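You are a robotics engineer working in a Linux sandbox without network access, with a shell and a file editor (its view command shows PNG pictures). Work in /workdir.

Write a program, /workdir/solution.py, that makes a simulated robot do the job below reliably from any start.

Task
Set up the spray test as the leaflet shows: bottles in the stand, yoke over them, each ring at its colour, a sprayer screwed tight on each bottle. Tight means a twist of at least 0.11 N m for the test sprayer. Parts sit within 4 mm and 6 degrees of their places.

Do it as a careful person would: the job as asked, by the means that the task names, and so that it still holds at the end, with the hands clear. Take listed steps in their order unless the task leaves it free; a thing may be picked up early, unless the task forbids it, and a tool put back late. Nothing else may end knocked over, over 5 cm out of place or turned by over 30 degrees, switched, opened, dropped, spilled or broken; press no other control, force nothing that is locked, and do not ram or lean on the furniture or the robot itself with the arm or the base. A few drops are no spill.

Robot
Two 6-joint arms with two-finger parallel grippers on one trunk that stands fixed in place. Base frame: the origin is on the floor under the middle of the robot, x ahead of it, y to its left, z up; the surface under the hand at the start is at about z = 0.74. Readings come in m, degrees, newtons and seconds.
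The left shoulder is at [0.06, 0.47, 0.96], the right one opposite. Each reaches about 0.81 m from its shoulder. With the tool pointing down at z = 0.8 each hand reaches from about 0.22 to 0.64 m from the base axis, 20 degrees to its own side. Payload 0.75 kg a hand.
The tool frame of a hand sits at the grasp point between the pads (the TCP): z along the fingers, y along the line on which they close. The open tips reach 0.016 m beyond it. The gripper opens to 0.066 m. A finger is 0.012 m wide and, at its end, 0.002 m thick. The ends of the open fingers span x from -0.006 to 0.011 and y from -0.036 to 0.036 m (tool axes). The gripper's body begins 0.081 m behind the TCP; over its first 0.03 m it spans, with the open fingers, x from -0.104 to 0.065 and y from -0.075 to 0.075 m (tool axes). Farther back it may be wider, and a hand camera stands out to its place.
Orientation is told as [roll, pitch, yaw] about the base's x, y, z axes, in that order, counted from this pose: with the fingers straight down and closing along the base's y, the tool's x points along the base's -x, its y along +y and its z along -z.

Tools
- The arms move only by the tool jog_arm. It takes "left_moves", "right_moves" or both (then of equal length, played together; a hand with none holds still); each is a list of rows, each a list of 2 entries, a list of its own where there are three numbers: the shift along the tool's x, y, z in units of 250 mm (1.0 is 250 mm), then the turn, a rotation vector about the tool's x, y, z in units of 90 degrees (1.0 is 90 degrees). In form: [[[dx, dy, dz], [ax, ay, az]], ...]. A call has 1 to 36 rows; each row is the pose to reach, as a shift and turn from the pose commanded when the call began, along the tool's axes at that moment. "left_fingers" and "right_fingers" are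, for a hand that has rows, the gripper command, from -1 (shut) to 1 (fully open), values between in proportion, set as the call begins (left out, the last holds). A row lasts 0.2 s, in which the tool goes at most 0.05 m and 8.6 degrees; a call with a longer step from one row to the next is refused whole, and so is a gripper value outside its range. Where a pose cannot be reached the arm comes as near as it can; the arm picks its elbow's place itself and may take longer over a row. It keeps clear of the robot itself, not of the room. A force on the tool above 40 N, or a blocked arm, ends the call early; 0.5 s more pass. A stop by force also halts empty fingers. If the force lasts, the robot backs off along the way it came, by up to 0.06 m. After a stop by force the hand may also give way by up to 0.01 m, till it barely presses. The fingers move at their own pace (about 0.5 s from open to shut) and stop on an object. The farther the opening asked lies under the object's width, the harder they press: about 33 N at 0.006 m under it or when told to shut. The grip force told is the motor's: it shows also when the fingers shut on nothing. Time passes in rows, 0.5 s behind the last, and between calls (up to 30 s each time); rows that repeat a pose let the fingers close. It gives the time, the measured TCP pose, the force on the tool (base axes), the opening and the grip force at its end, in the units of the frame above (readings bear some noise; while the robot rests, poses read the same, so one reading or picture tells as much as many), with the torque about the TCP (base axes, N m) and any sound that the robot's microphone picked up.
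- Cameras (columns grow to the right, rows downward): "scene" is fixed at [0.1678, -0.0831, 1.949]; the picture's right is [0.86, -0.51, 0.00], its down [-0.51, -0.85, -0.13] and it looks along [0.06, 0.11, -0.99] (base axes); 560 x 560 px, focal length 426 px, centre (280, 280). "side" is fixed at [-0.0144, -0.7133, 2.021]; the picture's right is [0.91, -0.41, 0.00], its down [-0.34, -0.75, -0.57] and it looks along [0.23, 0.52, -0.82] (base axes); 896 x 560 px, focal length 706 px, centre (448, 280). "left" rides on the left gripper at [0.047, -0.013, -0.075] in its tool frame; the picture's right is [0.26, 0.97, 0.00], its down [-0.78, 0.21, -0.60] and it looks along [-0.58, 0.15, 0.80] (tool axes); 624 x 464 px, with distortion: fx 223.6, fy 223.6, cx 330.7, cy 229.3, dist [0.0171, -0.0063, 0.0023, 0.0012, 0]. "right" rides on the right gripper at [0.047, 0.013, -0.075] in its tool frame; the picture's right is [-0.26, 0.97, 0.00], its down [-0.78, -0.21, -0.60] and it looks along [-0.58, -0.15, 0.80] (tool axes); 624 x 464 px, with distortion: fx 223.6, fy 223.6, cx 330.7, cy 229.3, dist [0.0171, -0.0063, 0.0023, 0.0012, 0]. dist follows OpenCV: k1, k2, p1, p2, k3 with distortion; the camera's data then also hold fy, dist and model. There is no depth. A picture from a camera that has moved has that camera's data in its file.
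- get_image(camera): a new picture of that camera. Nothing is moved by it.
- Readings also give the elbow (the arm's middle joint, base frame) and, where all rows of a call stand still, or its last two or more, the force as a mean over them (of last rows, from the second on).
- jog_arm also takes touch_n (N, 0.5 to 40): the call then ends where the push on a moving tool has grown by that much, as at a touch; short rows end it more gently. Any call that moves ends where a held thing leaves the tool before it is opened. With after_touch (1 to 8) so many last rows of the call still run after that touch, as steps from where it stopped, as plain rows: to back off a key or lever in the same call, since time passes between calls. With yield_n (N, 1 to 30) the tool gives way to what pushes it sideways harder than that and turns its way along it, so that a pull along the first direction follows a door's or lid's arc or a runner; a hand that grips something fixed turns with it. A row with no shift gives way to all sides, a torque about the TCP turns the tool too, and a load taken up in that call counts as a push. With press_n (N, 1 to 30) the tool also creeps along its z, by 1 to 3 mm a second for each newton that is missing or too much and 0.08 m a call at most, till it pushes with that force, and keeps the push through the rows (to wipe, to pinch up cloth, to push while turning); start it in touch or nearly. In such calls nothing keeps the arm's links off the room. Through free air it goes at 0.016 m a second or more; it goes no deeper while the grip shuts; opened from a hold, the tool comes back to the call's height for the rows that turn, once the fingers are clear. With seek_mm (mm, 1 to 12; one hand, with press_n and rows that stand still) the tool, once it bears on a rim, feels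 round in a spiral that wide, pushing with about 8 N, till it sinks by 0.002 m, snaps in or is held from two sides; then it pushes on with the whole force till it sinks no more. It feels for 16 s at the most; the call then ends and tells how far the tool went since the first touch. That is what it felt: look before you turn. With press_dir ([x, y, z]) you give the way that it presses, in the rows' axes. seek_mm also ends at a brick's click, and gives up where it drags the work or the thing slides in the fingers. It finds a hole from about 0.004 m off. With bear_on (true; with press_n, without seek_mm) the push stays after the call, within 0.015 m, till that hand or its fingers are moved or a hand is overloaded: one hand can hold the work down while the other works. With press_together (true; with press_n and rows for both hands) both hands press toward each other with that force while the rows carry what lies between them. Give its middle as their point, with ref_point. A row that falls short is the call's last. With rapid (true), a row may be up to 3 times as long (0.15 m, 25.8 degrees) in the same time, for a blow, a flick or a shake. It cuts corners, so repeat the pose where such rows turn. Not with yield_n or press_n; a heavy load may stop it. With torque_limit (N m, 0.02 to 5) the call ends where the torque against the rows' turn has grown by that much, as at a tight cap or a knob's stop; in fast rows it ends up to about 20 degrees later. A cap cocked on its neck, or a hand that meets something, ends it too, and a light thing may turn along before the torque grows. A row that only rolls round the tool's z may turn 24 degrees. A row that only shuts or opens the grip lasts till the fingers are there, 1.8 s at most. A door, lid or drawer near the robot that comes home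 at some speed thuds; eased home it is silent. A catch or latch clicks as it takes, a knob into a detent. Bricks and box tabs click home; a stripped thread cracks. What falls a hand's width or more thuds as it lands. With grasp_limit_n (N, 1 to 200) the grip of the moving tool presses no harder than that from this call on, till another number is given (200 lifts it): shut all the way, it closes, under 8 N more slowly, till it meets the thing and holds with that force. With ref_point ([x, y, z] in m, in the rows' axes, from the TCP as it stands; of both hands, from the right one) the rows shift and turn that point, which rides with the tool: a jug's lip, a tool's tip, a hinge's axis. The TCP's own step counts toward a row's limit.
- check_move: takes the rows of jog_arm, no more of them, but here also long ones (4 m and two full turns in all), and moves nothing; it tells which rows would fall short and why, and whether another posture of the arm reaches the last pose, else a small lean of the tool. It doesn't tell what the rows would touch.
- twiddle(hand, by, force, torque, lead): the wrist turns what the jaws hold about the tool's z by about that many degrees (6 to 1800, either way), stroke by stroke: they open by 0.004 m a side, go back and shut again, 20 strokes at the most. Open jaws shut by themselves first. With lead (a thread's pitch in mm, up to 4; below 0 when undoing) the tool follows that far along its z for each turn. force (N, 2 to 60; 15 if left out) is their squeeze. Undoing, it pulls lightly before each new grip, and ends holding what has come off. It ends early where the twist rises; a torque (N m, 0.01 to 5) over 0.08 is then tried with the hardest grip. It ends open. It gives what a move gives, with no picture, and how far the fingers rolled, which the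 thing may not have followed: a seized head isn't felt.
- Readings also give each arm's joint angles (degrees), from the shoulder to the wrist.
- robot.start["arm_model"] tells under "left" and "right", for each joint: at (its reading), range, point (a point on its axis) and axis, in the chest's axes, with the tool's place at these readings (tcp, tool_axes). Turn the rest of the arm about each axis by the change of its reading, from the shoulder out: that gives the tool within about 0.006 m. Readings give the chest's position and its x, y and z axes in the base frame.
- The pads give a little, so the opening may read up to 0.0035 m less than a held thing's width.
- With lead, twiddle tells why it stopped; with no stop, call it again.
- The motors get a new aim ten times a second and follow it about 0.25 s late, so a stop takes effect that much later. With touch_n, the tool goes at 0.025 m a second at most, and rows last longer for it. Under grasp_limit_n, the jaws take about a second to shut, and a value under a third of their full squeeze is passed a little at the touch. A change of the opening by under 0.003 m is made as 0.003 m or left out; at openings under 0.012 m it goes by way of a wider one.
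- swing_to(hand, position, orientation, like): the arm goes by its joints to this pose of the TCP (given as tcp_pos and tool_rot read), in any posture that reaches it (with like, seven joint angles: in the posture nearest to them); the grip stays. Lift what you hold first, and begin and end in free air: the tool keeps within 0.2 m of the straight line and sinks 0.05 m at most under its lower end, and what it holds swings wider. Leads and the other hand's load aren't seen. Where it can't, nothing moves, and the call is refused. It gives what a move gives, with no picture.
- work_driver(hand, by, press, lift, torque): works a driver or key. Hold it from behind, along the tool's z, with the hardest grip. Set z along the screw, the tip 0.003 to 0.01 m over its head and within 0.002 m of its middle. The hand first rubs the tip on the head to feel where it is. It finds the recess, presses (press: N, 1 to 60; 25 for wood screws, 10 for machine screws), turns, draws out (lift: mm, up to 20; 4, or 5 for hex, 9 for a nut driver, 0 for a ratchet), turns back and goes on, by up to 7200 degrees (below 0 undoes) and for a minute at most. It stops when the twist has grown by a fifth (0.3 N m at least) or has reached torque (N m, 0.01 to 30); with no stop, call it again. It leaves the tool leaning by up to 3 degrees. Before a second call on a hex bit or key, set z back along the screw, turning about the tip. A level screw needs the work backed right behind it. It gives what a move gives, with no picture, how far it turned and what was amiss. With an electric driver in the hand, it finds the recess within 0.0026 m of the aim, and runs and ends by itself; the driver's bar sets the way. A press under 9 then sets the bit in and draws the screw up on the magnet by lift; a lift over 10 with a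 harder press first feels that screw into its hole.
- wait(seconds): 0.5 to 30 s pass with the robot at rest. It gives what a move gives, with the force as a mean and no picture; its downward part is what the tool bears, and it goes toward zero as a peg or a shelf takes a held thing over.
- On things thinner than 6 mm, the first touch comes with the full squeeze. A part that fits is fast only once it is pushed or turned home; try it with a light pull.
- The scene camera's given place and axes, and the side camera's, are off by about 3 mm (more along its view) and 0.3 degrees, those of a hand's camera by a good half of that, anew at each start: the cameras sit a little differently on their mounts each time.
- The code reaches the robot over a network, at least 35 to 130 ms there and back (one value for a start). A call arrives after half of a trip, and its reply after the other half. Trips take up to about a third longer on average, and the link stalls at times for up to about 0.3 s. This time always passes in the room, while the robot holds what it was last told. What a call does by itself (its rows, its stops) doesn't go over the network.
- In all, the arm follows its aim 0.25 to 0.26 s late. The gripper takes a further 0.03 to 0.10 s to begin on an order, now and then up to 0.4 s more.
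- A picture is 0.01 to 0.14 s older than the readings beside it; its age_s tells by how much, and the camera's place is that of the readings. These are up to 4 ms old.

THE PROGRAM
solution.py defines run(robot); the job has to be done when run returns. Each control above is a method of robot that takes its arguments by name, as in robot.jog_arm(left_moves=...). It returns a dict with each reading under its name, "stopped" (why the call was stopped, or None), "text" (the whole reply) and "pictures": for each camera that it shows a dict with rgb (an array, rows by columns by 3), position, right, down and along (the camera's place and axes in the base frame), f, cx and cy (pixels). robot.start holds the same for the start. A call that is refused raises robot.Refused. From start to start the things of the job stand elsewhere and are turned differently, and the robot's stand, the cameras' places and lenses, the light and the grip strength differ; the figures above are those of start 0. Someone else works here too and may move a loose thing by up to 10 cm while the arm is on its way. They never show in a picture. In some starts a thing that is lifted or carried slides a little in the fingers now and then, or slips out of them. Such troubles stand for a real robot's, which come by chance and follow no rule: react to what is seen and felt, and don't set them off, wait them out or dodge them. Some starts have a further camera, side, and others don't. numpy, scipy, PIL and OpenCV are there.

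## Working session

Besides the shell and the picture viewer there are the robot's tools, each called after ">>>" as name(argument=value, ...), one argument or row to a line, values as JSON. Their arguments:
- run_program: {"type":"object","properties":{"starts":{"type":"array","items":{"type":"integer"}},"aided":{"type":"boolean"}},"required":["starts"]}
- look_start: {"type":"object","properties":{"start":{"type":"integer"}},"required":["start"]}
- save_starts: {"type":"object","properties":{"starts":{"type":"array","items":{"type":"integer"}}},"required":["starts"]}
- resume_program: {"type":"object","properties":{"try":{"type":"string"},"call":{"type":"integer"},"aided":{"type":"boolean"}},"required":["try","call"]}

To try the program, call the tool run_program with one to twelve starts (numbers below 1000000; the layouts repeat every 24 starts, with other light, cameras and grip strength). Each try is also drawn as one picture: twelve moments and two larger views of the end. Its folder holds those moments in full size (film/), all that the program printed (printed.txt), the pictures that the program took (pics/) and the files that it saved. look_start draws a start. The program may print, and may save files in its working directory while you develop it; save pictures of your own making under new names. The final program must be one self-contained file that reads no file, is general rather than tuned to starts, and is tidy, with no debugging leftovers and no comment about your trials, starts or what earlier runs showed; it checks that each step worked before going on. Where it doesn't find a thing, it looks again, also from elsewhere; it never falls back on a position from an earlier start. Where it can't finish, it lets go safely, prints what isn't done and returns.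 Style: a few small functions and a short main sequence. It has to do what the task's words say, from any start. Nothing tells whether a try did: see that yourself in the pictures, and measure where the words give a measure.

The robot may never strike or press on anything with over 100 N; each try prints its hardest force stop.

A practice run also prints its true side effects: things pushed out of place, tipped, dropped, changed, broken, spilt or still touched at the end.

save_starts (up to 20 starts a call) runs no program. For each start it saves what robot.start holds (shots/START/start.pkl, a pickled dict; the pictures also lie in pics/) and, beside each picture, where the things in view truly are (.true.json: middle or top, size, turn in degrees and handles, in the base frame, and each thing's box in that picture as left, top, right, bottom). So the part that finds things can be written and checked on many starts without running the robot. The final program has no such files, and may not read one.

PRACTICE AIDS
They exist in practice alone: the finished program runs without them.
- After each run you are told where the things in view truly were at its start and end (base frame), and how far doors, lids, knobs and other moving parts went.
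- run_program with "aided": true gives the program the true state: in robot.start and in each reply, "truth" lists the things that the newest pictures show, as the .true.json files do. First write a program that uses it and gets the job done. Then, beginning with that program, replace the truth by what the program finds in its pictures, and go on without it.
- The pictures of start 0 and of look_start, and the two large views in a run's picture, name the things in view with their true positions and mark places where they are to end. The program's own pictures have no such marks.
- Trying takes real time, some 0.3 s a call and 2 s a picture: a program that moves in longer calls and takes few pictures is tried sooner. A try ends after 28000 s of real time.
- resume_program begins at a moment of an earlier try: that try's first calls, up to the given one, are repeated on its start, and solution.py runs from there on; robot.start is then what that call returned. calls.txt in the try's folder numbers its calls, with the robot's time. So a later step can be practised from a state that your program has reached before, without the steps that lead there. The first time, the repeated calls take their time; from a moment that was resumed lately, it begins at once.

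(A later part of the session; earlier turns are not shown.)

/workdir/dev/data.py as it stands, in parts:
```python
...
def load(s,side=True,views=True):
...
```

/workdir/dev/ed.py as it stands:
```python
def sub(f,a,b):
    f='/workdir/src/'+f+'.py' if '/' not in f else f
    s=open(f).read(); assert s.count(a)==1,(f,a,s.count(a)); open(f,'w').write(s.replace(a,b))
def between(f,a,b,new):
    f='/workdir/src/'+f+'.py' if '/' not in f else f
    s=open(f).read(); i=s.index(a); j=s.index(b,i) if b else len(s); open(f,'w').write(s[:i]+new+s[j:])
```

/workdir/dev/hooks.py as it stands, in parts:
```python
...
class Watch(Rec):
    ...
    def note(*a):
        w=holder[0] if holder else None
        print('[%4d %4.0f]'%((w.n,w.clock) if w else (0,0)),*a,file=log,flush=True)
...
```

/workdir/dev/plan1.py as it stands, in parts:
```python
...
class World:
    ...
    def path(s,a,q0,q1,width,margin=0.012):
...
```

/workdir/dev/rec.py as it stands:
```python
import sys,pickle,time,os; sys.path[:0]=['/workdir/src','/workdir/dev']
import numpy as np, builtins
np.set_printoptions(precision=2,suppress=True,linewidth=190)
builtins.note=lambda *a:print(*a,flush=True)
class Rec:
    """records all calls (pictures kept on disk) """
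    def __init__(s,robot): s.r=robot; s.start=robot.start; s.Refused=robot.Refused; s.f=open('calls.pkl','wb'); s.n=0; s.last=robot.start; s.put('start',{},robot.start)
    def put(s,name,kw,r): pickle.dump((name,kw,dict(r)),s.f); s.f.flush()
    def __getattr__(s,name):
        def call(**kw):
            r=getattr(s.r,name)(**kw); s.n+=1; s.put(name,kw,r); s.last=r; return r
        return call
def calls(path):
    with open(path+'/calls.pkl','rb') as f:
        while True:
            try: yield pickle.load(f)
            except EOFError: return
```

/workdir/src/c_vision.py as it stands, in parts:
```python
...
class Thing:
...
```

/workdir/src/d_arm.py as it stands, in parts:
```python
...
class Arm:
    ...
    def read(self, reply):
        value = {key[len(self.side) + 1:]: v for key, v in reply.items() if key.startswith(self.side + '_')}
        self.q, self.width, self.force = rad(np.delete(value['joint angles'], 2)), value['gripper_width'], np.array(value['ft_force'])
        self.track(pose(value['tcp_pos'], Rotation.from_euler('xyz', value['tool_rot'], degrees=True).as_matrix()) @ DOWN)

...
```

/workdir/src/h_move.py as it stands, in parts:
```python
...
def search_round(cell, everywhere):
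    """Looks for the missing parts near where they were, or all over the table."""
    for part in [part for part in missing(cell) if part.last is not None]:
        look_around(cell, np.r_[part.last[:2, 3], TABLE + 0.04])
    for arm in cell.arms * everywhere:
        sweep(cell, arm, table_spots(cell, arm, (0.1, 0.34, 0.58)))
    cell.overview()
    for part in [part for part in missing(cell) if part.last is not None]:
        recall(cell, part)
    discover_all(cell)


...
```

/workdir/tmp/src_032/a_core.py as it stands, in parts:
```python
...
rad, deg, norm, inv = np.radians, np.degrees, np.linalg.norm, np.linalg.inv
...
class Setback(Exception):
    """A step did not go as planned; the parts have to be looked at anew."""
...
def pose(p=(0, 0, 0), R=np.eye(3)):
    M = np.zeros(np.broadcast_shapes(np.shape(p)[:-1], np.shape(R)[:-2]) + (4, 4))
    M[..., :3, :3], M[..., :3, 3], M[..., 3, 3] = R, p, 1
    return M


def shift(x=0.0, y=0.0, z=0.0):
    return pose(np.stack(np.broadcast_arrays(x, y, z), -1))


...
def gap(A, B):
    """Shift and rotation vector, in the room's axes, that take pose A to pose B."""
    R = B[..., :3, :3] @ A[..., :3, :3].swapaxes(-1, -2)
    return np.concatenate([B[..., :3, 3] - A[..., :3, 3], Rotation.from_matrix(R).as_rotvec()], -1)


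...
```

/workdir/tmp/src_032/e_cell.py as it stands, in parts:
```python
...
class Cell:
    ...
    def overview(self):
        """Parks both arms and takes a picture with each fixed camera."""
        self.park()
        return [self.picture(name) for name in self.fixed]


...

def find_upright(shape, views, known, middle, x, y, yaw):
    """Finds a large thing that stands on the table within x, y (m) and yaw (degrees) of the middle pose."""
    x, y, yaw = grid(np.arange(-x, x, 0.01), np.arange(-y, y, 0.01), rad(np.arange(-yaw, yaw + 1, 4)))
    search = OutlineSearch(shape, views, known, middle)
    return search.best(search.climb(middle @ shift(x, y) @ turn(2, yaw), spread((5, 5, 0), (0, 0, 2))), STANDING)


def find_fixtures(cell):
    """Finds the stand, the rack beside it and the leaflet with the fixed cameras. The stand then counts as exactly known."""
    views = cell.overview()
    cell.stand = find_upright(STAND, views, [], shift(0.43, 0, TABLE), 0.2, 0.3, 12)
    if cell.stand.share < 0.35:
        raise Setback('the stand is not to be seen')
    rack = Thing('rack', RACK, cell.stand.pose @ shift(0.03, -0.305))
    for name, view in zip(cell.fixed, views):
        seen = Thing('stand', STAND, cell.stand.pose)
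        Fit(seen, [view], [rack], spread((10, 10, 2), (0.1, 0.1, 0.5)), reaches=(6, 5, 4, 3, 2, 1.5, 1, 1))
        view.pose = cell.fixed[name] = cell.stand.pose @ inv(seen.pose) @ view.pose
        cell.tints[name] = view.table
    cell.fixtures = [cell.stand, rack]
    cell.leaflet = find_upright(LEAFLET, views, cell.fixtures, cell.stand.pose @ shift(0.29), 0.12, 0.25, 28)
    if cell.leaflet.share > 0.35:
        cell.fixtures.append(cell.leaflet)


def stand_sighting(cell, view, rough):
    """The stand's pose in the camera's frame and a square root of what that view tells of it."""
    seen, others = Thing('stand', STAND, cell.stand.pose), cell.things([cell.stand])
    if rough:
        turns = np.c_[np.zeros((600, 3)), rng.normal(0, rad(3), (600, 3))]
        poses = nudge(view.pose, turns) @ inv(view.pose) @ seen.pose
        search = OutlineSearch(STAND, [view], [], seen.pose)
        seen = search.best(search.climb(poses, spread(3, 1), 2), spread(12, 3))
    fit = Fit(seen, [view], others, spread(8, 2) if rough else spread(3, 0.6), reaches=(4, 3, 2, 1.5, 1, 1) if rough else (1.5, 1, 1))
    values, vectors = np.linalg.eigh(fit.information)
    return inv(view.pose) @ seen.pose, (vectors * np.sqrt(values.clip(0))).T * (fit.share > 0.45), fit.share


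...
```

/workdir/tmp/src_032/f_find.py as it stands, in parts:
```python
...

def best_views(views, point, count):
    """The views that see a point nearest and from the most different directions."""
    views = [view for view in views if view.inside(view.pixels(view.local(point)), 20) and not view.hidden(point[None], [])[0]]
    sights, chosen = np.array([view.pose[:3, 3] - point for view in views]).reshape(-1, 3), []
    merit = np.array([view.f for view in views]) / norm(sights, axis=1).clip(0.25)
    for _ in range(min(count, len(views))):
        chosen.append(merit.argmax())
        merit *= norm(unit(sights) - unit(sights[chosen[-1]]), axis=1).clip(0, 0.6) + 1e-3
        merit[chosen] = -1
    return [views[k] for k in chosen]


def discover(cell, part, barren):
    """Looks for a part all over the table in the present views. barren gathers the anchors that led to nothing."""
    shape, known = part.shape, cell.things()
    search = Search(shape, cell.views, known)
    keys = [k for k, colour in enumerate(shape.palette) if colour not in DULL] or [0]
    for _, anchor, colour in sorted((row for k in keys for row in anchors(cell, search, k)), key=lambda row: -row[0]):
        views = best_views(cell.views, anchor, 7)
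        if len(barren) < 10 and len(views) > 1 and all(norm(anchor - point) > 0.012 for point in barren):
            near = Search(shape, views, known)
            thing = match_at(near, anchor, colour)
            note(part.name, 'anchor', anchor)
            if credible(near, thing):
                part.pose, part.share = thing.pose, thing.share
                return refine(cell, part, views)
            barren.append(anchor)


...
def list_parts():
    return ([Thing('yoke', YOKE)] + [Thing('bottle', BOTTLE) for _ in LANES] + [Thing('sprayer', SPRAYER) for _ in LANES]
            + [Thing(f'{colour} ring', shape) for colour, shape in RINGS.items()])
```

```bash
cd /workdir; cat src/d_arm.py
```

```text
from c_vision import *


# ---------------------------------------------------------------- arms

OPEN = 0.066
PARKED = rad([-65, -20, 105, 0, 92, 0])
ARM_DOUBT = np.r_[rad([0.8, 0.8, 0.8, 2, 2, 2]), spread(10, (0.5, 0.5, 1)), spread(1.8, 0.2)]


def hand_balls():
    """Balls (x, y, z, radius) that cover one finger, counted from its inner face, and those that cover the rest of the hand."""
    layers = ((14, -4, 9, 0, 3), (10, -5, 9, 0.3, 4.5), (5, -7, 10, 0.8, 7), (-2, -9, 11, 1.5, 10), (-12, -13, 14, 2.3, 15),
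              (-25, -18, 18, 3.4, 22), (-42, -25, 24, 5, 28), (-62, -32, 32, 6, 29))
    finger = [(x, y0 + r, z, r) for z, x0, x1, y0, y1 in layers for r in [(y1 - y0) / 2]
              for x in np.linspace(x0 + r, x1 - r, max(2, int((x1 - x0) / (1.6 * r))))]
    body = [(x, y, -93, 19) for y in np.linspace(-60, 60, 7) for x in (-14, 12)]
    body += [(x, side * y, z, r) for x, y, z, r in ((50, 13, -83, 15), (48, 8, -105, 20), (-80, 12, -118, 22), (-97, 12, -120, 22))
             for side in (1, -1)]
    body += [(-22, 0, -112, 24), (5, 0, -118, 26), (0, 0, -145, 28), (-55, 0, -122, 20)]
    return np.array(finger) / 1000, np.array(body) / 1000


FINGER_BALLS, BODY_BALLS = hand_balls()


def gripper_balls(width):
    finger = FINGER_BALLS + [0, width / 2, 0, 0]
    return np.concatenate([BODY_BALLS, finger, finger * [1, -1, 1, 1]])


def finger_poses(width):
    return [np.diag([1.0, side, 1, 1]) @ shift(y=width / 2) for side in (1, -1)]


class Arm:
    """One arm. Poses are true ones: errors holds what its joints, its base and its camera are off by."""

    def __init__(self, robot, side):
        self.robot, self.side = robot, side
        self.flip = np.diag([1.0, -1 if side == 'left' else 1, 1, 1])
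        self.errors, self.bias = np.zeros(18), np.zeros((2, 6))
        self.load = self.hold = self.grasp = self.way_back = None
        self.read(robot.start)
        self.mount = inv(self.nominal(self.q)) @ camera_pose(robot.start['pictures'][side])
        self.goal, self.aim, self.sure = self.q, self.nominal(self.q), False

    def parked(self):
        return np.abs(self.goal - PARKED).max() < 0.1

    def nominal(self, q):
        return self.flip @ chain(q)[6] @ self.flip

    def base(self, errors=None):
        return nudge(pose(), (self.errors if errors is None else errors)[6:12])

    def frames(self, q, errors=None):
        errors = self.errors if errors is None else errors
        return self.base(errors) @ self.flip @ chain(q + errors[:6]) @ self.flip

    def tool(self, q=None):
        return self.frames(self.q if q is None else q)[6]

    def camera(self, q, errors=None):
        return self.frames(q, errors)[6] @ nudge(self.mount, (self.errors if errors is None else errors)[12:])

    def solve(self, M, slack=0.0):
        """Joint readings at which the tool has this pose; NaN where there are none within slack of the limits."""
        q = posture(self.flip @ inv(self.base()) @ M @ self.flip) - self.errors[:6]
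        return np.where(np.all((q > LIMITS[:, 0] - slack) & (q < LIMITS[:, 1] + slack), -1, keepdims=True), q, np.nan)

    def body(self, q, width):
        """The arm as things that hide others in a picture."""
        F = self.frames(q)
        fingers = [Thing('finger', FINGER, F[6] @ M) for M in finger_poses(width)]
        return fingers + [Thing('palm', PALM, F[6]), Thing('upper arm', LIMB, F[1] @ turn(1, CROOK)),
                          Thing('forearm', LIMB, F[2] @ turn(1, np.pi / 2))]

    def track(self, M):
        """Refines the joint readings, which are told coarsely, with the tool pose as read."""
        F, weights = chain(self.q), np.array([10, 10, 10, 1, 1, 1])
        axes = F[np.arange(6), :3, AXES]
        J = np.c_[np.cross(axes, F[6, :3, 3] - F[:6, :3, 3]), axes] * weights
        self.q = self.q + np.linalg.solve(J @ J.T + 0.5 * np.eye(6), J @ (gap(F[6], self.flip @ M @ self.flip) * weights))
        if self.load:
            self.load.pose = self.tool() @ inv(self.grasp)

    def read(self, reply):
        value = {key[len(self.side) + 1:]: v for key, v in reply.items() if key.startswith(self.side + '_')}
        self.q, self.width, self.force = rad(np.delete(value['joint angles'], 2)), value['gripper_width'], np.array(value['ft_force'])
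        self.track(pose(value['tcp_pos'], Rotation.from_euler('xyz', value['tool_rot'], degrees=True).as_matrix()) @ DOWN)

    def command(self, q, way=0.0):
        """What to ask of the joints so that they come to q while turning the given ways (-1 to 1)."""
        middle, half = friction_band(q)
        return q - middle + way * half - (self.bias[0] * (1 + way) + self.bias[1] * (1 - way)) / 2

    def anchor(self):
        """Commands the present pose outright, so that the shifts of later calls count from a known one."""
        q = self.command(self.q)
        M = self.nominal(q)
        try:
            self.read(self.robot.swing_to(hand=self.side, position=M[:3, 3].tolist(), like=np.insert(deg(q), 2, 0).tolist(),
                                          orientation=Rotation.from_matrix((M @ DOWN)[:3, :3]).as_euler('xyz', degrees=True).tolist()))
            self.aim, self.sure, self.goal = M, True, self.q
        except self.robot.Refused:
            pass

    def send(self, commands, **options):
        poses, last = [], self.aim
        for M in self.nominal(np.array(commands)):
            step = gap(last, M)
            n = int(max(norm(step[:3]) / 0.048, norm(step[3:]) / rad(8.4))) + 1
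            poses, last = poses + [nudge(last, step * k / n) for k in range(1, n + 1)], M
        for i in range(0, len(poses), 36):
            rows = gap(pose(), inv(self.aim) @ poses[i:i + 36]).reshape(-1, 2, 3) / [[0.25], [np.pi / 2]]
            reply = self.robot.jog_arm(**{self.side + '_moves': rows.tolist()}, **options)
            self.read(reply)
            self.aim = poses[i:i + 36][-1]
            if reply['stopped'] or 'out of reach' in reply['text']:
                self.aim, self.goal, self.sure = self.nominal(self.command(self.q)), self.q, False
                raise Setback(f'the {self.side} arm was stopped: {reply["stopped"] or "out of reach"}')

    def pace(self, path, speed):
        """Joint angles along a path, one set for each row, slowing down toward its end."""
        path = np.array([self.goal, *path])
        q = np.concatenate([np.linspace(a, b, 12, endpoint=False) for a, b in zip(path, path[1:])] + [path[-1:]])
        M = self.nominal(q)
        steps = gap(M[:-1], M[1:])
        s = np.r_[0, np.cumsum(np.maximum(norm(steps[:, :3], axis=1), norm(steps[:, 3:], axis=1) * 0.3) + 1e-9)]
        marks, step = [s[-1]], 0.0012
        while marks[-1] > step:
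            marks.append(marks[-1] - step)
            step = min(step * 1.7, speed)
        return np.transpose([np.interp(marks[::-1], s, column) for column in q.T])

    def follow(self, path, speed=0.04, learn=0.25):
        """Goes along a path of joint angles, making up for sag and friction."""
        commands, last, way = [], self.q, np.zeros(6)
        for q in self.pace(path, speed):
            way, last = np.clip(way + (q - last) / rad(0.08), -1, 1), q
            commands.append(self.command(q, way))
        self.goal = last
        self.send(commands + [commands[-1], self.command(last)])
        miss = np.clip(self.q - last, -rad(0.5), rad(0.5))
        self.bias += learn * miss * np.maximum([way, -way], 0)

    def line(self, target, speed=0.015, learn=0.25):
        """Moves the tool straight to a pose."""
        start = self.tool(self.goal)
        step = gap(start, target)
        n = int(max(norm(step[:3]) / 0.012, norm(step[3:]) / 0.08)) + 1
        path = self.solve(nudge(start, step * np.linspace(0, 1, n + 1)[1:, None]), rad(2.5))
        if np.isnan(path).any():
            raise Setback(f'the {self.side} arm cannot go straight there')
        self.follow(path, speed, learn)

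    def miss(self):
        """Shift and turn that the tool is off its goal."""
        return gap(self.tool(self.goal), self.tool())

    def feel(self, target, stage=0.015):
        """Moves the tool straight to a pose in short stages; gives how far from it something held the tool back, else 0."""
        start = self.tool(self.goal)
        way = gap(start, target)
        n = int(norm(way[:3]) / stage) + 1
        for k in range(1, n + 1):
            self.line(nudge(start, way * k / n), 0.007, 0.0)
            note('   feel miss', self.miss()[:3] * 1000, deg(self.miss()[3:]), 'force', self.force)
            if self.miss()[:3] @ unit(way[:3]) < -0.006:
                self.goal = self.q
                return norm(gap(self.tool(), target)[:3])
        return 0.0

    def grip(self, width):
        self.goal = self.q
        self.send([self.command(self.goal)] * 3, **{self.side + '_fingers': float(np.clip(2 * width / OPEN - 1, -1, 1))})


# ---------------------------------------------------------------- keeping clear

def travel(a, b):
    """About how far the arm's parts sweep between two sets of joint angles, in units of half a metre."""
    return norm((a - b) * [1, 1, 0.8, 0.45, 0.45, 0.3], axis=-1)


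class Room:
    """Distances from an arm to the things on the table, the table itself, the robot and its other arm."""

    def __init__(self, arm, clouds, other):
        self.arm, self.cloud = arm, np.concatenate(clouds)
        self.tree = cKDTree(self.cloud, balanced_tree=False, compact_nodes=False)
        self.top = self.cloud[:, 2].max()
        self.other = cKDTree(np.concatenate([thing.points() for thing in other]))

    def distance(self, points):
        """From points to the things and the table; all that is beyond 0.08 m counts as that."""
        distance = np.minimum(points[..., 2] - TABLE, 0.08)
        low = (points[..., 2] < self.top + 0.08) & (distance > 0)
        distance[low] = np.minimum(distance[low], self.tree.query(points[low], distance_upper_bound=0.08)[0])
        return distance

    def clearance(self, q, balls):
        """For each set of joint angles, the least room around the forearm and the balls that ride with the tool."""
        F = self.arm.frames(q)
        elbow, wrist = F[2, :, None, :3, 3], F[4, :, None, :3, 3]
        hand = carry(F[6], balls[:, :3])
        centres = np.concatenate([hand, elbow + (wrist - elbow) * np.linspace(0.2, 1.06, 7)[:, None]], 1)
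        radii = np.r_[balls[:, 3], [0.047] * 7]
        x, y, z = np.moveaxis(carry(self.arm.flip @ inv(self.arm.base()), centres), -1, 0)
        platform = np.hypot((x - 0.177).clip(0), (z - 0.83).clip(0)) - 0.015
        trunk = np.hypot((np.hypot(x - SHOULDER[0], y - SHOULDER[1]) - 0.09).clip(0), (z - 1.02).clip(0))
        room = (np.minimum(np.minimum(platform, trunk), self.distance(centres)) - radii).min(1)
        for a, b, radius in ((elbow, wrist, 0.018), (F[1, :, None, :3, 3], elbow, 0.04)):
            t = (((hand - a) * (b - a)).sum(2, keepdims=True) / 0.09).clip(0, 1)
            room = np.minimum(room, 10 * (norm(hand - a - t * (b - a), axis=2) - balls[:, 3] - radius).min(1))
        return np.minimum(room, self.other.query(centres[:, ::4], distance_upper_bound=0.2)[0].min(1) - 0.09)

    def route(self, target, balls):
        """Joint angles to pass through on a short, clear way to the target; None where there is none.
        Ways are grown from both ends till they meet, and may be the narrower the longer that takes."""
        arm, ends = self.arm, np.array([self.arm.goal, target])
        near, margin = self.clearance(ends, balls) - 0.002, 0.018

        def free(a, b):
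            q = np.linspace(a, b, int(travel(a, b) / 0.016) + 2)[::-1]
            allowed = (near + 0.08 * travel(q[:, None], ends)).min(1).clip(None, margin)
            return all(np.all(self.clearance(q[part], balls) > allowed[part]) for part in (np.s_[::6], np.s_[:]))

        def shortened(way):
            k = next(k for k in range(len(way) - 1, 0, -1) if k == 1 or free(way[0], way[k]))
            return [way[0], *(shortened(way[k:]) if k < len(way) - 1 else way[-1:])]

        if free(*ends):
            return [target]
        trees, found = [[[q]] for q in ends], []
        for k in range(1500):
            margin, own, far = max(0.018 - 2e-5 * k, 0.005), trees[k % 2], trees[1 - k % 2]
            way = max((own[i] for i in rng.integers(len(own), size=2)), key=lambda way: arm.tool(way[-1])[2, 3])
            if rng.random() < 0.65:
                q = arm.solve(nudge(arm.tool(way[-1]), rng.normal(size=6) * spread(35, rng.choice([0, 8])) + [0, 0, 0.03, 0, 0, 0]))
            else:
                q = np.clip(way[-1] + (ends[1 - k % 2] - way[-1]) * rng.random(6) + rng.normal([0, -0.2, 0, 0, 0, 0], 0.15), *LIMITS.T)
            if not np.isnan(q[0]) and free(way[-1], q):
                own.append([*way, q])
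                rest = min(far, key=lambda rest: travel(rest[-1], q))
                if free(q, rest[-1]):
                    found.append(np.array(shortened([*way, q, *rest[::-1]][::1 - 2 * (k % 2)])))
            if len(found) > 5 or (found and k > 150):
                return min(found, key=lambda way: np.sum(travel(way[1:], way[:-1]) + 0.1))[1:]
```

```bash
cd /workdir; cat src/g_plan.py
```

```text
from f_find import *


# ---------------------------------------------------------------- ways to hold the parts, and their places

def around(tilts, n=24):
    """Tool poses at the origin that close across the z axis, from all sides and tilted by these degrees from it."""
    yaw, tilt = grid(np.arange(n) * 2 * np.pi / n, rad(tilts))
    return hand_pose((0, 0, 0), yaw, tilt)


def both(*angles):
    return np.r_[angles, np.negative(angles)]


class Grip:
    """Tool poses, in a shape's frame, that hold it where it is width wide; those that would brush it are left out."""

    def __init__(self, shape, grasps, width, opening, cost=0.0, brush=0.0):
        self.shape, self.width, self.opening, self.cost, self.balls = shape, width, opening, cost, gripper_balls(opening)
        self.brush = brush
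        self.grasps = self.clean(grasps.reshape(-1, 4, 4))

    def clean(self, grasps):
        centres = carry(grasps[:, None] @ shift(z=-np.array([0, 0.008, 0.02])), self.balls[:, :3])
        room = cKDTree(self.shape.points).query(centres, distance_upper_bound=0.03)[0] - self.balls[:, 3]
        return grasps[room.min((1, 2)) > -self.brush]

    def snug(self):
        """The same grip with the fingers opened no wider than need be."""
        return Grip(self.shape, self.grasps, self.width, self.width + 0.006, self.cost, 0.002)

    def askew(self, room, part):
        """Grasps a little askew of the regular ones, bred for the most room around a part that is hard to get at."""
        grasps = self.grasps
        for _ in range(3):
            q = room.arm.solve(part.pose @ grasps[:, None] @ shift(z=np.array([0, -0.02, -0.045])))
            left = np.flatnonzero(~np.isnan(q).any((1, 2)))
            clear = room.clearance(q[left].reshape(-1, 6), self.balls).reshape(-1, 3).min(1)
            best = grasps[left[np.argsort(-clear)[:min(10, np.sum(clear > -0.025))]]]
            turns = nudge(shift(z=0.009), rng.normal(size=(len(best), 30, 6)).reshape(-1, 6) * spread(0, 4.5)) @ shift(z=-0.009)
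            grasps = np.r_[best, self.clean(np.repeat(best, 30, 0) @ turns)] if len(best) else best
            if not len(grasps):
                break
        return grasps

    def blindness(self, arm, grasp):
        """Cost of a grasp in which the hand's camera sees little of a sprayer's collar and tube."""
        M = inv(grasp @ arm.mount)
        fingers = [carry(inv(arm.mount) @ finger, FINGER.faces)[:, ::int(finger[1, 1])] for finger in finger_poses(self.width)]
        points = carry(M, SPRAYER.points[SPRAYER.points[:, 2] < 0.012][::4])
        seen = (cast(np.concatenate([carry(M, SPRAYER.faces), *fingers]), points) > 0.97) & (np.abs(points[:, 1]) < points[:, 2])
        return 10 * np.clip(1 - seen.mean() / 0.16, 0, 1) ** 2


def ring_grasps():
    M = around([0, *both(10, 20, 30), 38])
    return shift(z=0.0025 - 0.004 * M[:, 2, 2] + 0.0065 * np.abs(M[:, 2, 0])) @ M @ shift(-0.0025, 0, -0.011)


ABOUT_Z = SIDEWAYS @ around(np.arange(0, 360, 15), 2)
GRIPS = {BOTTLE: [Grip(BOTTLE, shift(z=0.1) @ around([0, *both(15, 30, 45, 60, 75, 90), 105]), 0.0265, 0.046),
                  Grip(BOTTLE, shift(z=[0.056, 0.025])[:, None] @ around(both(*range(30, 151, 15)), 4), 0.044, 0.06, 1.5)],
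         YOKE: [Grip(YOKE, shift(z=0.033) @ around([0, *both(15, 30), 40, 50]), 0.02, 0.04)],
         SPRAYER: [Grip(SPRAYER, shift(-0.004, 0, 0.048) @ around(np.arange(-120, 121, 15), 2), 0.027, 0.048),
                   Grip(SPRAYER, shift(z=0.005) @ around(both(60, 70, 80, 90, 100, 115, 130)) @ shift(z=-0.008), 0.0315, 0.04, 0.4, 0.002),
                   Grip(SPRAYER, shift(0.04, 0, 0.044) @ ABOUT_Z @ shift(-0.0025, 0, -0.007), 0.018, 0.028, 1.4),
                   Grip(SPRAYER, shift(-0.023, 0, 0.044) @ ABOUT_Z @ shift(z=-0.007), 0.037, 0.047, 2.0, 0.001),
                   Grip(SPRAYER, shift(z=[-0.016, -0.04, -0.065, -0.087])[:, None] @ around(both(30, 50, 70, 90, 110, 130, 150), 12)
                        @ shift(z=-0.011), 0.0045, 0.02, 2.2)]}
GRIPS.update({shape: [Grip(shape, ring_grasps(), 0.037, 0.054)] for shape in RINGS.values()})

LAYS = {BOTTLE: [pose(), *(shift(z=0.022) @ SIDEWAYS @ turn(2, rad([0, 90, 180, 270])))], SPRAYER: shift(z=0.017) @ RESTS[SPRAYER][1:]}
STEPS = ([(BOTTLE, lane) for lane in ('red', 'blue', 'yellow', 'green')] + [(YOKE, None)]
         + [(shape, lane) for lane, shape in RINGS.items()] + [(SPRAYER, lane) for lane in LANES])


class Place:
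    """Poses, any of which will do for a part. On its way down it is lined up at each of the heights above them but the last,
    where it is let go; below the height caught it cannot miss its place any more."""

    def __init__(self, poses, heights=(0.025, 0.002), caught=0.012, exact=False):
        self.poses, self.heights, self.caught, self.exact = poses.reshape(-1, 4, 4), heights, caught, exact

    def only(self, k):
        return Place(self.poses[k], self.heights, self.caught, self.exact)

    def holds(self, part):
        if part.pose is None:
            return False
        miss = gap(self.poses, part.pose)
        turned = lean(part.pose) if len(self.poses) > 4 else norm(miss[:, 3:], axis=1).min()
        return norm(miss[0, :2]) < 0.0035 and -0.012 < miss[0, 2] < 0.003 and turned < rad(5.5)


def seat(cell, shape, lane=None):
    """Where a part of this shape belongs."""
    M = cell.stand.pose @ shift(*np.divide(LANES.get(lane, (0, 0)), 1000))
    z, turns, *way = {BOTTLE: (0.01, 4, (0.032, 0.001), 0.014), YOKE: (0.0933, 1, (0.039, 0.001), 0.007),
                      SPRAYER: (0.116, 48, (0.113, 0.016, 0.0), 0.005)}.get(shape, (0.0993, 24, (0.032, 0.002), 0.018))
    return Place(M @ shift(z=z) @ turn(2, np.arange(turns) * 2 * np.pi / turns), *way, True)


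def seated(cell, shape, lane):
    """The part that sits at this step's place, if any."""
    place = seat(cell, shape, lane)
    return next((part for part in cell.parts if part.shape is shape and place.holds(part)), None)


def open_steps(cell):
    return [(shape, lane) for shape, lane in STEPS for part in [seated(cell, shape, lane)]
            if part is None or (shape is SPRAYER and not part.tight)]


def loose_parts(cell):
    placed = [seated(cell, *step) for step in STEPS]
    return [part for part in cell.parts if part.pose is not None and part not in placed]


def free_spots(cell, part, spare, n=10000):
    """Poses in which the part would lie on the bare table some way from where it is, with so much room to spare
    around its origin, and a cost for how hemmed in it would be."""
    rests = LAYS.get(part.shape, [pose()])
    x, y, yaw = rng.uniform((-0.18, -0.52, -np.pi), (0.17, 0.52, np.pi), (n, 3)).T
    M = cell.stand.pose @ shift(x, y) @ turn(2, yaw) @ np.array(rests)[rng.integers(len(rests), size=n)]
    M = np.concatenate([part.spots, M[norm(carry(M, [part.shape.middle])[:, 0] - part.middle(), axis=1) > 0.04]])

    def squares(points):
        return tuple(np.moveaxis((points[..., :2] * 500 + [0, 375]).clip(0, [499, 749]).astype(int), -1, 0))

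    def room_around(points):
        return distances[squares(points)].min(1) * cell.over_table(points, 0.012).all(1)

    free, sample = np.ones((500, 750), np.uint8), thinned(part.shape)
    free[squares(np.concatenate([thing.points() for thing in cell.things([part])]))] = 0
    distances = cv2.distanceTransform(free, cv2.DIST_L2, 5) / 500
    room = np.concatenate([room_around(carry(batch, sample)) for batch in np.array_split(M, 20)])
    keep = (room > 0.014) & (distances[squares(M[:, :3, 3])] > spare) & cell.over_table(M[:, :3, 3], 1.5 * spare)
    return M[keep], 0.02 / room[keep].clip(None, 0.08)


def lies_over(upper, points):
    """Whether some of a thing is right above the highest of these points."""
    above = upper.points()
    distance, k = cKDTree(points[:, :2]).query(above[:, :2], 10, distance_upper_bound=0.003)
    tops = np.r_[points[:, 2], -np.inf][k].max(1)
    return np.sum((distance[:, 0] < 0.002) & (above[:, 2] > tops + 0.002)) > 3


# ---------------------------------------------------------------- planning a move

BACK = shift(z=-np.array([0.012, 0.026, 0.045]))
FAIR = 6.0  # a move that costs more is weighed against a relay over the table
HARD = 14.0  # one that costs more is better made easier by another move first


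def strain(q):
    """Cost of a posture: near the joints' limits or with the forearm rolled far; infinite where there is none."""
    near = (1 - np.minimum(q - LIMITS[:, 0], LIMITS[:, 1] - q) / rad([10, 10, 18, 20, 18, 20])).clip(0)
    return np.nan_to_num((0.6 * near + 2.5 * near ** 6).sum(-1) + 0.15 * np.abs(q[..., 3]) + 0.05 * np.abs(q[..., 5]), nan=np.inf)


def posture_costs(arm, tools):
    return 0.35 * (np.pi - lean(tools)) + strain(arm.solve(tools))


def passage_costs(room, grip, tools, rise, least):
    """What it costs to have the open hand in each of these poses, to come there and to rise from there."""
    ways = np.concatenate([tools[:, None], shift(z=[0.004, 0.3 * rise, rise]) @ tools[:, None], tools[:, None] @ BACK], 1)
    q = room.arm.solve(ways)
    costs, narrowest = 0.35 * (np.pi - lean(tools)) + strain(q).max(1), np.full(len(tools), 0.02)
    for k in range(q.shape[1]):
        left = np.flatnonzero(costs < np.inf)
        clear = room.clearance(q[left, k], grip.balls)
        costs[left] += np.where(clear < least, np.inf, -300 * clear.clip(None, 0))
        narrowest[left] = np.minimum(narrowest[left], clear if k else 1)
    return costs + 0.006 / (narrowest.clip(0) + 0.002)


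def lift_height(room, part):
    """How far a part is best lifted straight up before it goes anywhere else."""
    heights = np.arange(0.02, 0.125, 0.01)
    free = room.distance(part.points() + heights[:, None, None] * Z).min(1)
    passable = np.minimum.accumulate(free) > min(free[0], 0.004) - 0.003
    return heights[np.where(passable, free.clip(0, 0.012) - 0.03 * heights, -1).argmax()]


class Move:
    """A way to take a part to a place with one arm."""

    def __init__(self, cost=np.inf, part=None, arm=None, grip=None, grasp=None, place=None):
        self.cost, self.part, self.arm, self.grip, self.grasp, self.place = cost, part, arm, grip, grasp, place

    def target(self):
        """The pose to bring the load to. If it has swung in the fingers, it is set down on a spot as it hangs,
        since the hand has room only as planned."""
        planned, shape = self.place.poses[0], self.part.shape
        hung = planned @ self.grasp @ inv(self.arm.grasp)
        if norm(gap(planned, hung)[3:]) < rad(12 if self.place.exact else 8):
            return planned
        if self.place.exact:
            raise Setback(f'the {self.part.name} has turned in the fingers')
        return shift(z=max(lowest(shape, planned) - lowest(shape, hung), 0)) @ hung


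def cheapest(moves):
    return min(moves, key=lambda move: move.cost, default=Move())


class Planner:
    """Finds moves for one part among the other things as they stand, and any that are yet to come.
    For a part that is hemmed in, snug grips may be allowed, in which the hand grazes what is beside it."""

    def __init__(self, cell, part, coming=(), snug=False):
        self.cell, self.part = cell, part
        self.rooms = {arm: cell.room(arm, [part], True, coming) for arm in cell.arms}
        self.picks = [(arm, arm.hold, arm.grasp[None], np.zeros(1)) for arm in cell.arms if arm.load is part]
        for askew in (False, True):
            if self.ease() > FAIR:
                self.find_picks([grip.snug() if snug else grip for grip in GRIPS[part.shape]], askew, -0.004 if snug else 0.0003)
        others = [] if any(arm.load for arm in cell.arms) else [other for other in loose_parts(cell) if other is not part]
        self.covered = any(lies_over(other, part.points()) for other in others)

    def ease(self):
        """The least cost of taking the part."""
        return min((costs.min() for *_, costs in self.picks), default=np.inf)

    def find_picks(self, grips, askew, least):
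        lift = lift_height(self.rooms[self.cell.arms[0]], self.part)
        for (arm, room), grip in itertools.product(self.rooms.items(), grips):
            grasps = grip.askew(room, self.part) if askew else grip.grasps
            if len(grasps):
                tools = self.part.pose @ grasps
                costs = grip.cost + 1.5 * askew + passage_costs(room, grip, tools, lift, least) + self.cell.wariness(tools)
                self.picks += [(arm, grip, grasps[costs < np.inf], costs[costs < np.inf])] * bool(np.any(costs < np.inf))

    def pairs(self, arm, grip, grasps, place, base, least, most=150, variety=0.03):
        """Costs, added to base, of putting the part down with each grasp (rows) in each of the place's poses (columns),
        with at least so much room. Only the likeliest pairs are worked out; with more variety they are spread over more grasps."""
        tools = shift(z=place.heights[-1]) @ place.poses @ grasps[:, None]
        rough = base + posture_costs(arm, tools) + 0.5 * rng.random(tools.shape[:2])
        order = np.argsort((rough + variety * rough.argsort(1).argsort(1)).ravel())[:min(np.isfinite(rough).sum(), 6 * most)]
        costs = np.full(rough.shape, np.inf)
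        for batch in np.array_split(order, len(order) // most + 1):
            if len(batch) and np.isfinite(costs).sum() < most // 4:
                chosen = tools.reshape(-1, 4, 4)[batch]
                costs.flat[batch] = passage_costs(self.rooms[arm], grip, chosen, place.heights[0], least) + self.cell.wariness(chosen)
        for k in np.flatnonzero(np.isfinite(costs).any(1) & (place.exact and grip.shape is SPRAYER)):
            costs[k] += grip.blindness(arm, grasps[k])
        return costs + base

    def fouling(self, arm, place):
        """An endless cost for each of the place's poses in which the shut fingers, as they hold the part, would land on something."""
        ways = np.nan_to_num(arm.solve(shift(z=[0.005, 0.01, 0.015])[:, None] @ place.poses @ arm.grasp))
        room = np.min([self.rooms[arm].clearance(q, gripper_balls(arm.width)) for q in ways], 0)
        return np.where(room < -0.0002, np.inf, 0)

    def direct(self, place, extra=0.0):
        """The cheapest move to a place; extra is a cost for each of its poses."""
        moves = []
        for arm, grip, grasps, costs in self.picks:
            way = travel(arm.solve(self.part.pose @ grasps)[:, None], arm.solve(place.poses @ grasps[:, None]))
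            base = costs[:, None] + 0.12 * np.nan_to_num(way, nan=5) + extra
            if arm.load is self.part:
                total = self.pairs(arm, grip, grasps, place, base + self.fouling(arm, place), -0.001)
            else:
                total = self.pairs(arm, grip, grasps, place, base, 0.0015)
            i, j = np.unravel_index(total.argmin(), total.shape)
            moves.append(Move(total[i, j] + HARD * self.covered, self.part, arm, grip, grasps[i], place.only(j)))
        return cheapest(moves)

    def exits(self, place, spots):
        """Grasps in which the part could be taken from such spots to its place, with their costs there."""
        for arm, grip in itertools.product(self.rooms, GRIPS[self.part.shape][:4]):
            grasps = grip.grasps[(lean(spots[:20, None] @ grip.grasps) > 2.2).any(0)]
            costs = self.pairs(arm, grip, grasps, place, grip.cost, 0.002, 500, 1.0).min(1) if len(grasps) else np.zeros(0)
            if np.any(costs < np.inf):
                yield arm, grip, grasps[costs < np.inf], costs[costs < np.inf]

    def via(self, place, chance, on_edge=False):
        """The best of a sample of moves to free spots; with more chance, less likely ones are sampled, too.
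        A sprayer may have to be set down on edge, and then tips over onto its side."""
        spots, hemmed = free_spots(self.cell, self.part, 0.055 * on_edge)
        if not (self.picks and len(spots)):
            return Move()
        landings = spots @ turn(2, rad(rng.choice(both(35, 60, 90), len(spots))) * on_edge)
        landings[:, 2, 3] += (TABLE - lowest(self.part.shape, landings)) * on_edge

        def sample(options, poses):
            for arm, grip, grasps, costs in options:
                k = np.argsort(costs + chance * rng.random(len(costs)))[:36]
                yield arm, grip, grasps[k], costs[k], costs[k, None] + posture_costs(arm, poses @ grasps[k, None])

        exits, onward = list(sample(self.exits(place, spots), spots)), HARD + 4 * norm(spots[:, :3, 3] - place.poses[0, :3, 3], axis=1)
        rough = np.concatenate([row[4] for row in sample(self.picks, landings)]).min(0)
        rough += np.concatenate([[onward], *(row[4] for row in exits)]).min(0)
        keep = np.argsort(rough + 2 * hemmed + chance * rng.random(len(rough)))[:140]
        spots, onward = spots[keep], onward[keep]
        for arm, grip, grasps, costs, estimates in exits:
            for k in np.argsort(estimates[:, keep], 0)[:5:2]:
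                onward = np.minimum(onward, costs[k] + passage_costs(self.rooms[arm], grip, spots @ grasps[k], 0.03, 0.001))
        return self.direct(Place(landings[keep]), onward + hemmed[keep] + 1 + self.part.shunts + 2 * on_edge)

    def relay(self, place):
        """The cheapest move to a free spot, if possible one from which the part can go on to its place."""
        move = Move()
        for chance in (1, 2, 3, 5):
            if move.cost > HARD * (1 + self.covered):
                move = cheapest([move, self.via(place, chance)])
        if move.place:
            self.part.spots = move.place.poses
        if move.cost > FAIR + 2 and self.part.shape is SPRAYER and any(arm.load or grip is GRIPS[SPRAYER][0] for arm, grip, *_ in self.picks):
            move = cheapest([move, self.via(place, 1, True)])
        return move
```

```bash
cd /workdir; export OMP_NUM_THREADS=1 OPENBLAS_NUM_THREADS=1
PYTHONPATH=dev python - <<'E'
from ed import *
sub('e_cell','''    """Finds the stand, the rack beside it and the leaflet with the fixed cameras. The stand then counts as exactly known."""''','''    """Finds the stand and the leaflet with the fixed cameras. The stand then counts as exactly known."""''')
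sub('e_cell','''    rack = Thing('rack', RACK, cell.stand.pose @ shift(0.03, -0.305))
''','')
sub('e_cell','''Fit(seen, [view], [rack], spread''','''Fit(seen, [view], [], spread''')
sub('e_cell','''    cell.fixtures = [cell.stand, rack]
''','''    cell.fixtures = [cell.stand]
''')
sub('e_cell','''def stand_sighting(cell, view, rough):''','''def find_rack(cell):
    """Finds the rack, to either side of the stand, in the nearest views."""
    for middle in cell.stand.pose @ shift(y=np.array([-0.3, 0.3])):
        views = best_views(cell.views, middle[:3, 3] + 0.06 * Z, 7)
        rack = find_upright(RACK, views, cell.fixtures, middle, 0.1, 0.1, 12)
        note('rack', rack.share, (inv(cell.stand.pose) @ rack.pose)[:3, 3] * 1000)
        if rack.share > 0.4:
            return cell.fixtures.append(rack)
    raise Setback('the rack is not to be seen')


def stand_sighting(cell, view, rough):''')
s=open('/workdir/src/f_find.py').read()
i=s.index('def best_views'); j=s.index('def discover(')
bv=s[i:j]; open('/workdir/src/f_find.py','w').write(s[:i]+s[j:])
sub('e_cell','def find_upright(',bv+'def find_upright(')
sub('h_move','''    cell.overview()
    cell.parts = list_parts()''','''    cell.overview()
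    find_rack(cell)
    cell.parts = list_parts()''')
E
grep -n "fixtures" dev/hooks.py dev/stub.py dev/sim.py dev/drops.py dev/inject.py dev/freeze.py | head -20
cat > tmp/t57.py <<'E'
import sys,builtins,time; sys.path[:0]=['/workdir/src','/workdir/dev']
builtins.note=builtins.show=builtins.judge=lambda *a:None
from data import *
from j_main import *
np.set_printoptions(precision=1,suppress=True)
for s in map(int,sys.argv[1:]):
  out=[]
  for side in (True,False):
    cell,truth=load(s,side=side); ref=cell.fixtures.pop(1).pose
    for rep in range(1):
        t=time.time()
        try:
            find_rack(cell); r=cell.fixtures.pop()
            g=gap(ref,r.pose); out.append('| %.2f %s %.1f° %.0fs'%(r.share,g[:2]*1000,deg(g[5]),time.time()-t))
        except Setback as e: out.append('| FAIL')
    middle=cell.stand.pose@shift(y=0.3)
    r=find_upright(RACK,best_views(cell.views,middle[:3,3]+.06*Z,7),cell.fixtures,middle,.1,.1,12); out.append('other side %.2f'%r.share)
  print(s,*out,flush=True)
E
(python tmp/t57.py $(seq 0 11) > tmp/a.txt 2>&1 &  python tmp/t57.py $(seq 12 23) > tmp/b.txt 2>&1; wait); cat tmp/a.txt tmp/b.txt
```

```text
dev/hooks.py:30:        pickle.dump(dict(errors=[a.errors for a in cell.arms],fixed=cell.fixed,tints=cell.tints,fixtures=[f.pose for f in cell.fixtures],bias=[a.bias for a in cell.arms],
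rack 0.7077137546468402 [  29.8 -305.2    0.1]
rack 0.7067843866171004 [  29.8 -305.2    0.1]
0 | 0.71 [-0.2 -0.2] -0.1° 1s other side 0.17 | 0.71 [-0.2 -0.2] -0.1° 1s other side 0.22
rack 0.6902852049910874 [  29.7 -305.2    0.5]
rack 0.6907308377896613 [  29.7 -305.2    0.5]
1 | 0.69 [-0.3 -0.2] -0.0° 1s other side 0.15 | 0.69 [-0.3 -0.2] -0.0° 1s other side 0.15
rack 0.6770879857079053 [  30.5 -305.2    0.2]
rack 0.6770879857079053 [  30.5 -305.2    0.2]
2 | 0.68 [ 0.5 -0.2] 0.1° 1s other side 0.09 | 0.68 [ 0.5 -0.2] 0.1° 1s other side 0.10
rack 0.7076586433260393 [  30.1 -305.5    0. ]
rack 0.6989059080962801 [  30.1 -305.5    0.1]
3 | 0.71 [ 0.1 -0.5] -0.1° 1s other side 0.17 | 0.70 [ 0.1 -0.5] -0.1° 1s other side 0.25
rack 0.6772805507745266 [  29.5 -305.1   -0.3]
rack 0.677710843373494 [  29.5 -305.1   -0.3]
4 | 0.68 [-0.5 -0.1] -0.1° 1s other side 0.08 | 0.68 [-0.5 -0.1] -0.1° 1s other side 0.08
rack 0.6980952380952381 [  30.  -304.9    0.2]
rack 0.6971428571428572 [  30.  -304.9    0.2]
5 | 0.70 [0.  0.1] -0.0° 1s other side 0.18 | 0.70 [0.  0.1] -0.0° 1s other side 0.11
rack 0.6645021645021645 [  29.4 -304.6    0.2]
rack 0.664069264069264 [  29.4 -304.6    0.2]
6 | 0.66 [-0.6  0.4] 0.1° 1s other side 0.07 | 0.66 [-0.6  0.4] 0.1° 1s other side 0.07
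rack 0.666530612244898 [  30.2 -305.2    0.3]
rack 0.666530612244898 [  30.2 -305.2    0.3]
7 | 0.67 [ 0.2 -0.2] 0.2° 1s other side 0.10 | 0.67 [ 0.2 -0.2] 0.2° 1s other side 0.10
rack 0.6693877551020408 [  29.8 -305.4    0.9]
rack 0.6693877551020408 [  29.8 -305.4    0.9]
8 | 0.67 [-0.2 -0.4] -0.0° 1s other side 0.11 | 0.67 [-0.2 -0.4] -0.0° 1s other side 0.11
rack 0.6085714285714285 [  30.  -305.1    0. ]
rack 0.6314285714285715 [  30. -305.   -0.]
9 | 0.61 [ 0.  -0.1] 0.1° 1s other side 0.23 | 0.63 [ 0. -0.] 0.0° 1s other side 0.10
rack 0.6526530612244898 [  30.5 -304.8    0.1]
rack 0.6526530612244898 [  30.5 -304.8    0.1]
10 | 0.65 [0.5 0.2] 0.0° 1s other side 0.09 | 0.65 [0.5 0.2] 0.0° 1s other side 0.21
rack 0.586530612244898 [  29.9 -304.6   -0.1]
rack 0.5877551020408164 [  29.9 -304.6   -0.1]
11 | 0.59 [-0.1  0.4] 0.1° 1s other side 0.16 | 0.59 [-0.1  0.4] 0.1° 1s other side 0.18
rack 0.6529562982005142 [  30.1 -305.5    0.3]
rack 0.6827520305781175 [  29.9 -305.3    0.2]
12 | 0.65 [ 0.1 -0.5] 0.0° 1s other side 0.12 | 0.68 [-0.1 -0.3] -0.1° 1s other side 0.12
rack 0.6481312670920693 [  30.6 -305.2   -0. ]
rack 0.6476754785779398 [  30.6 -305.2   -0. ]
13 | 0.65 [ 0.6 -0.2] 0.1° 1s other side 0.11 | 0.65 [ 0.6 -0.2] 0.1° 1s other side 0.11
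rack 0.6175380815150268 [  30.  -305.1    0. ]
rack 0.6179497735693701 [  30.  -305.1    0. ]
14 | 0.62 [-0.  -0.1] -0.1° 1s other side 0.09 | 0.62 [-0.  -0.1] -0.1° 1s other side 0.09
rack 0.7128712871287128 [  30.2 -305.3   -0. ]
rack 0.7128712871287128 [  30.2 -305.3   -0. ]
15 | 0.71 [ 0.2 -0.3] 0.1° 1s other side 0.24 | 0.71 [ 0.2 -0.3] 0.1° 1s other side 0.28
rack 0.6658486707566462 [  30.1 -305.1    0.2]
rack 0.649079754601227 [  30.  -305.1    0.2]
16 | 0.67 [ 0.1 -0.1] 0.0° 1s other side 0.10 | 0.65 [ 0.  -0.1] 0.0° 1s other side 0.13
rack 0.7186544342507645 [  29.7 -305.5   -0.2]
rack 0.7186544342507645 [  29.7 -305.5   -0.2]
17 | 0.72 [-0.3 -0.5] -0.2° 1s other side 0.10 | 0.72 [-0.3 -0.5] -0.2° 1s other side 0.25
rack 0.6129604971149578 [  29.  -305.3   -0.2]
rack 0.6125166444740346 [  29.  -305.3   -0.2]
18 | 0.61 [-1.  -0.3] -0.0° 1s other side 0.11 | 0.61 [-1.  -0.3] -0.0° 1s other side 0.09
rack 0.6448763250883393 [  30.  -305.     0.2]
rack 0.6497349823321554 [  30.  -305.1    0.1]
19 | 0.64 [-0. -0.] -0.0° 1s other side 0.11 | 0.65 [ 0.  -0.1] -0.1° 1s other side 0.11
rack 0.6955102040816327 [  29.7 -304.8    0.1]
rack 0.6772464962901896 [  29.7 -304.8    0.1]
20 | 0.70 [-0.3  0.2] -0.0° 1s other side 0.10 | 0.68 [-0.3  0.2] 0.0° 1s other side 0.12
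rack 0.6147540983606558 [  30.3 -304.9    0.3]
rack 0.6901639344262295 [  30.3 -305.     0.3]
21 | 0.61 [0.3 0.1] 0.1° 1s other side 0.22 | 0.69 [0.3 0. ] 0.1° 1s other side 0.23
rack 0.7066902968542312 [  30.1 -305.2    0.2]
rack 0.7062472308373948 [  30.1 -305.2    0.2]
22 | 0.71 [ 0.1 -0.2] 0.0° 1s other side 0.25 | 0.71 [ 0.1 -0.2] 0.0° 1s other side 0.29
rack 0.7072029934518241 [  31.3 -305.5    0.2]
rack 0.7067352666043031 [  31.3 -305.5    0.2]
23 | 0.71 [ 1.3 -0.5] 0.3° 1s other side 0.23 | 0.71 [ 1.3 -0.5] 0.3° 1s other side 0.23
```

```bash
cd /workdir; cat dev/stub.py; cat dev/hooks.py; ls start0/pics; ls tmp/*leaf* 2>/dev/null; ls runs/034_start171; python dev/build.py tmp/sol_new.py; awk 'length>140{print FILENAME": "FNR": "length}' tmp/sol_new.py
```

```text
import sys; sys.path[:0]=['/workdir/src','/workdir/dev']
import hooks, j_main
def run(robot):
    j_main.run(hooks.install(robot))
"""development hooks: note / show / judge, and a recording robot"""
import sys,builtins,time,pickle,os; sys.path[:0]=['/workdir/src','/workdir/dev']
import numpy as np
from rec import Rec
import viz
from viz import overlay,label
from PIL import Image
from a_core import *
T0,LIMIT=time.time(),2700
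class Watch(Rec):
    def __init__(s,robot): s.truth={}; s.clock=0; super().__init__(robot)
    def put(s,name,kw,r):
        super().put(name,kw,r); s.clock=r.get('clock',s.clock)
        if time.time()-T0>LIMIT: raise SystemError('real time is up')
        if name!='get_image' and name!='start':
            for l in r['text'].split('\n'):
                if l.startswith('heard'): note('   !! call',s.n,l[:200])
            if r['stopped']: note('   !! call',s.n,'stopped',r['stopped'])
        if r.get('truth'): s.truth=r['truth']
def install(robot):
    import shutil; shutil.copytree('/workdir/src','src',dirs_exist_ok=True,ignore=shutil.ignore_patterns('__pycache__'))
    log=open('log.txt','w'); os.makedirs('shown',exist_ok=True); n=[0]; holder=[]
    def note(*a):
        w=holder[0] if holder else None
        print('[%4d %4.0f]'%((w.n,w.clock) if w else (0,0)),*a,file=log,flush=True)
    def show(tag,view,things,others):
        n[0]+=1; im=label(overlay(view,things,[o for o in others if o.pose is not None],crop=1,zoom=1),'%d %s call %d'%(n[0],tag,holder[0].n))
        Image.fromarray(im).save('shown/%03d.jpg'%n[0],quality=90)
    def judge(cell,final=False):
        pickle.dump(dict(errors=[a.errors for a in cell.arms],fixed=cell.fixed,tints=cell.tints,fixtures=[f.pose for f in cell.fixtures],bias=[a.bias for a in cell.arms],
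            parts=[(p.name,p.pose,p.last,p.turned,p.tight) for p in cell.parts]),open('state_%04d.pkl'%holder[0].n,'wb'))
        if final: note('cpu',time.process_time())
    builtins.note,builtins.show,builtins.judge=note,show,judge
    holder.append(Watch(robot)); return holder[0]
000_left.json
000_left.png
000_right.json
000_right.png
000_scene.json
000_scene.png
000_side.json
000_side.png
calls.pkl
calls.txt
film
film.png
log.txt
pics
printed.txt
shown
solution.py
src
state_0070.pkl
state_0095.pkl
state_0116.pkl
state_0137.pkl
state_0156.pkl
state_0176.pkl
state_0195.pkl
state_0216.pkl
state_0239.pkl
state_0259.pkl
state_0279.pkl
state_0299.pkl
state_0325.pkl
state_0365.pkl
state_0412.pkl
state_0447.pkl
state_0474.pkl
state_0511.pkl
state_0538.pkl
state_0576.pkl
state_0577.pkl
1992 lines; over 140 wide: 1
tmp/sol_new.py: 1477: 142
```

View /workdir/start0/pics/000_side.png

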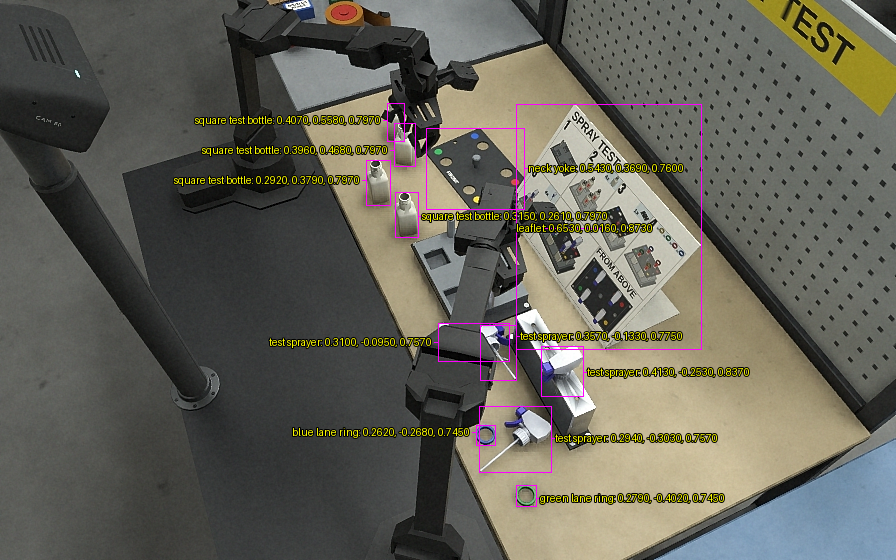

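```bash
cd /workdir; sed -n 1477p tmp/sol_new.py
PYTHONPATH=dev python - <<'E'
from ed import *
sub('g_plan','''        if move.cost > FAIR + 2 and self.part.shape is SPRAYER and any(arm.load or grip is GRIPS[SPRAYER][0] for arm, grip, *_ in self.picks):
''','''        by_head = any(arm.load or grip is GRIPS[SPRAYER][0] for arm, grip, *_ in self.picks)
        if move.cost > FAIR + 2 and self.part.shape is SPRAYER and by_head:
''')
E
python dev/build.py; cp solution.py tmp/sol_035.py; python -c "import solution"; grep -n "note\|show(\|judge" solution.py
```

```text
        if move.cost > FAIR + 2 and self.part.shape is SPRAYER and any(arm.load or grip is GRIPS[SPRAYER][0] for arm, grip, *_ in self.picks):
1993 lines; over 140 wide: 0
```

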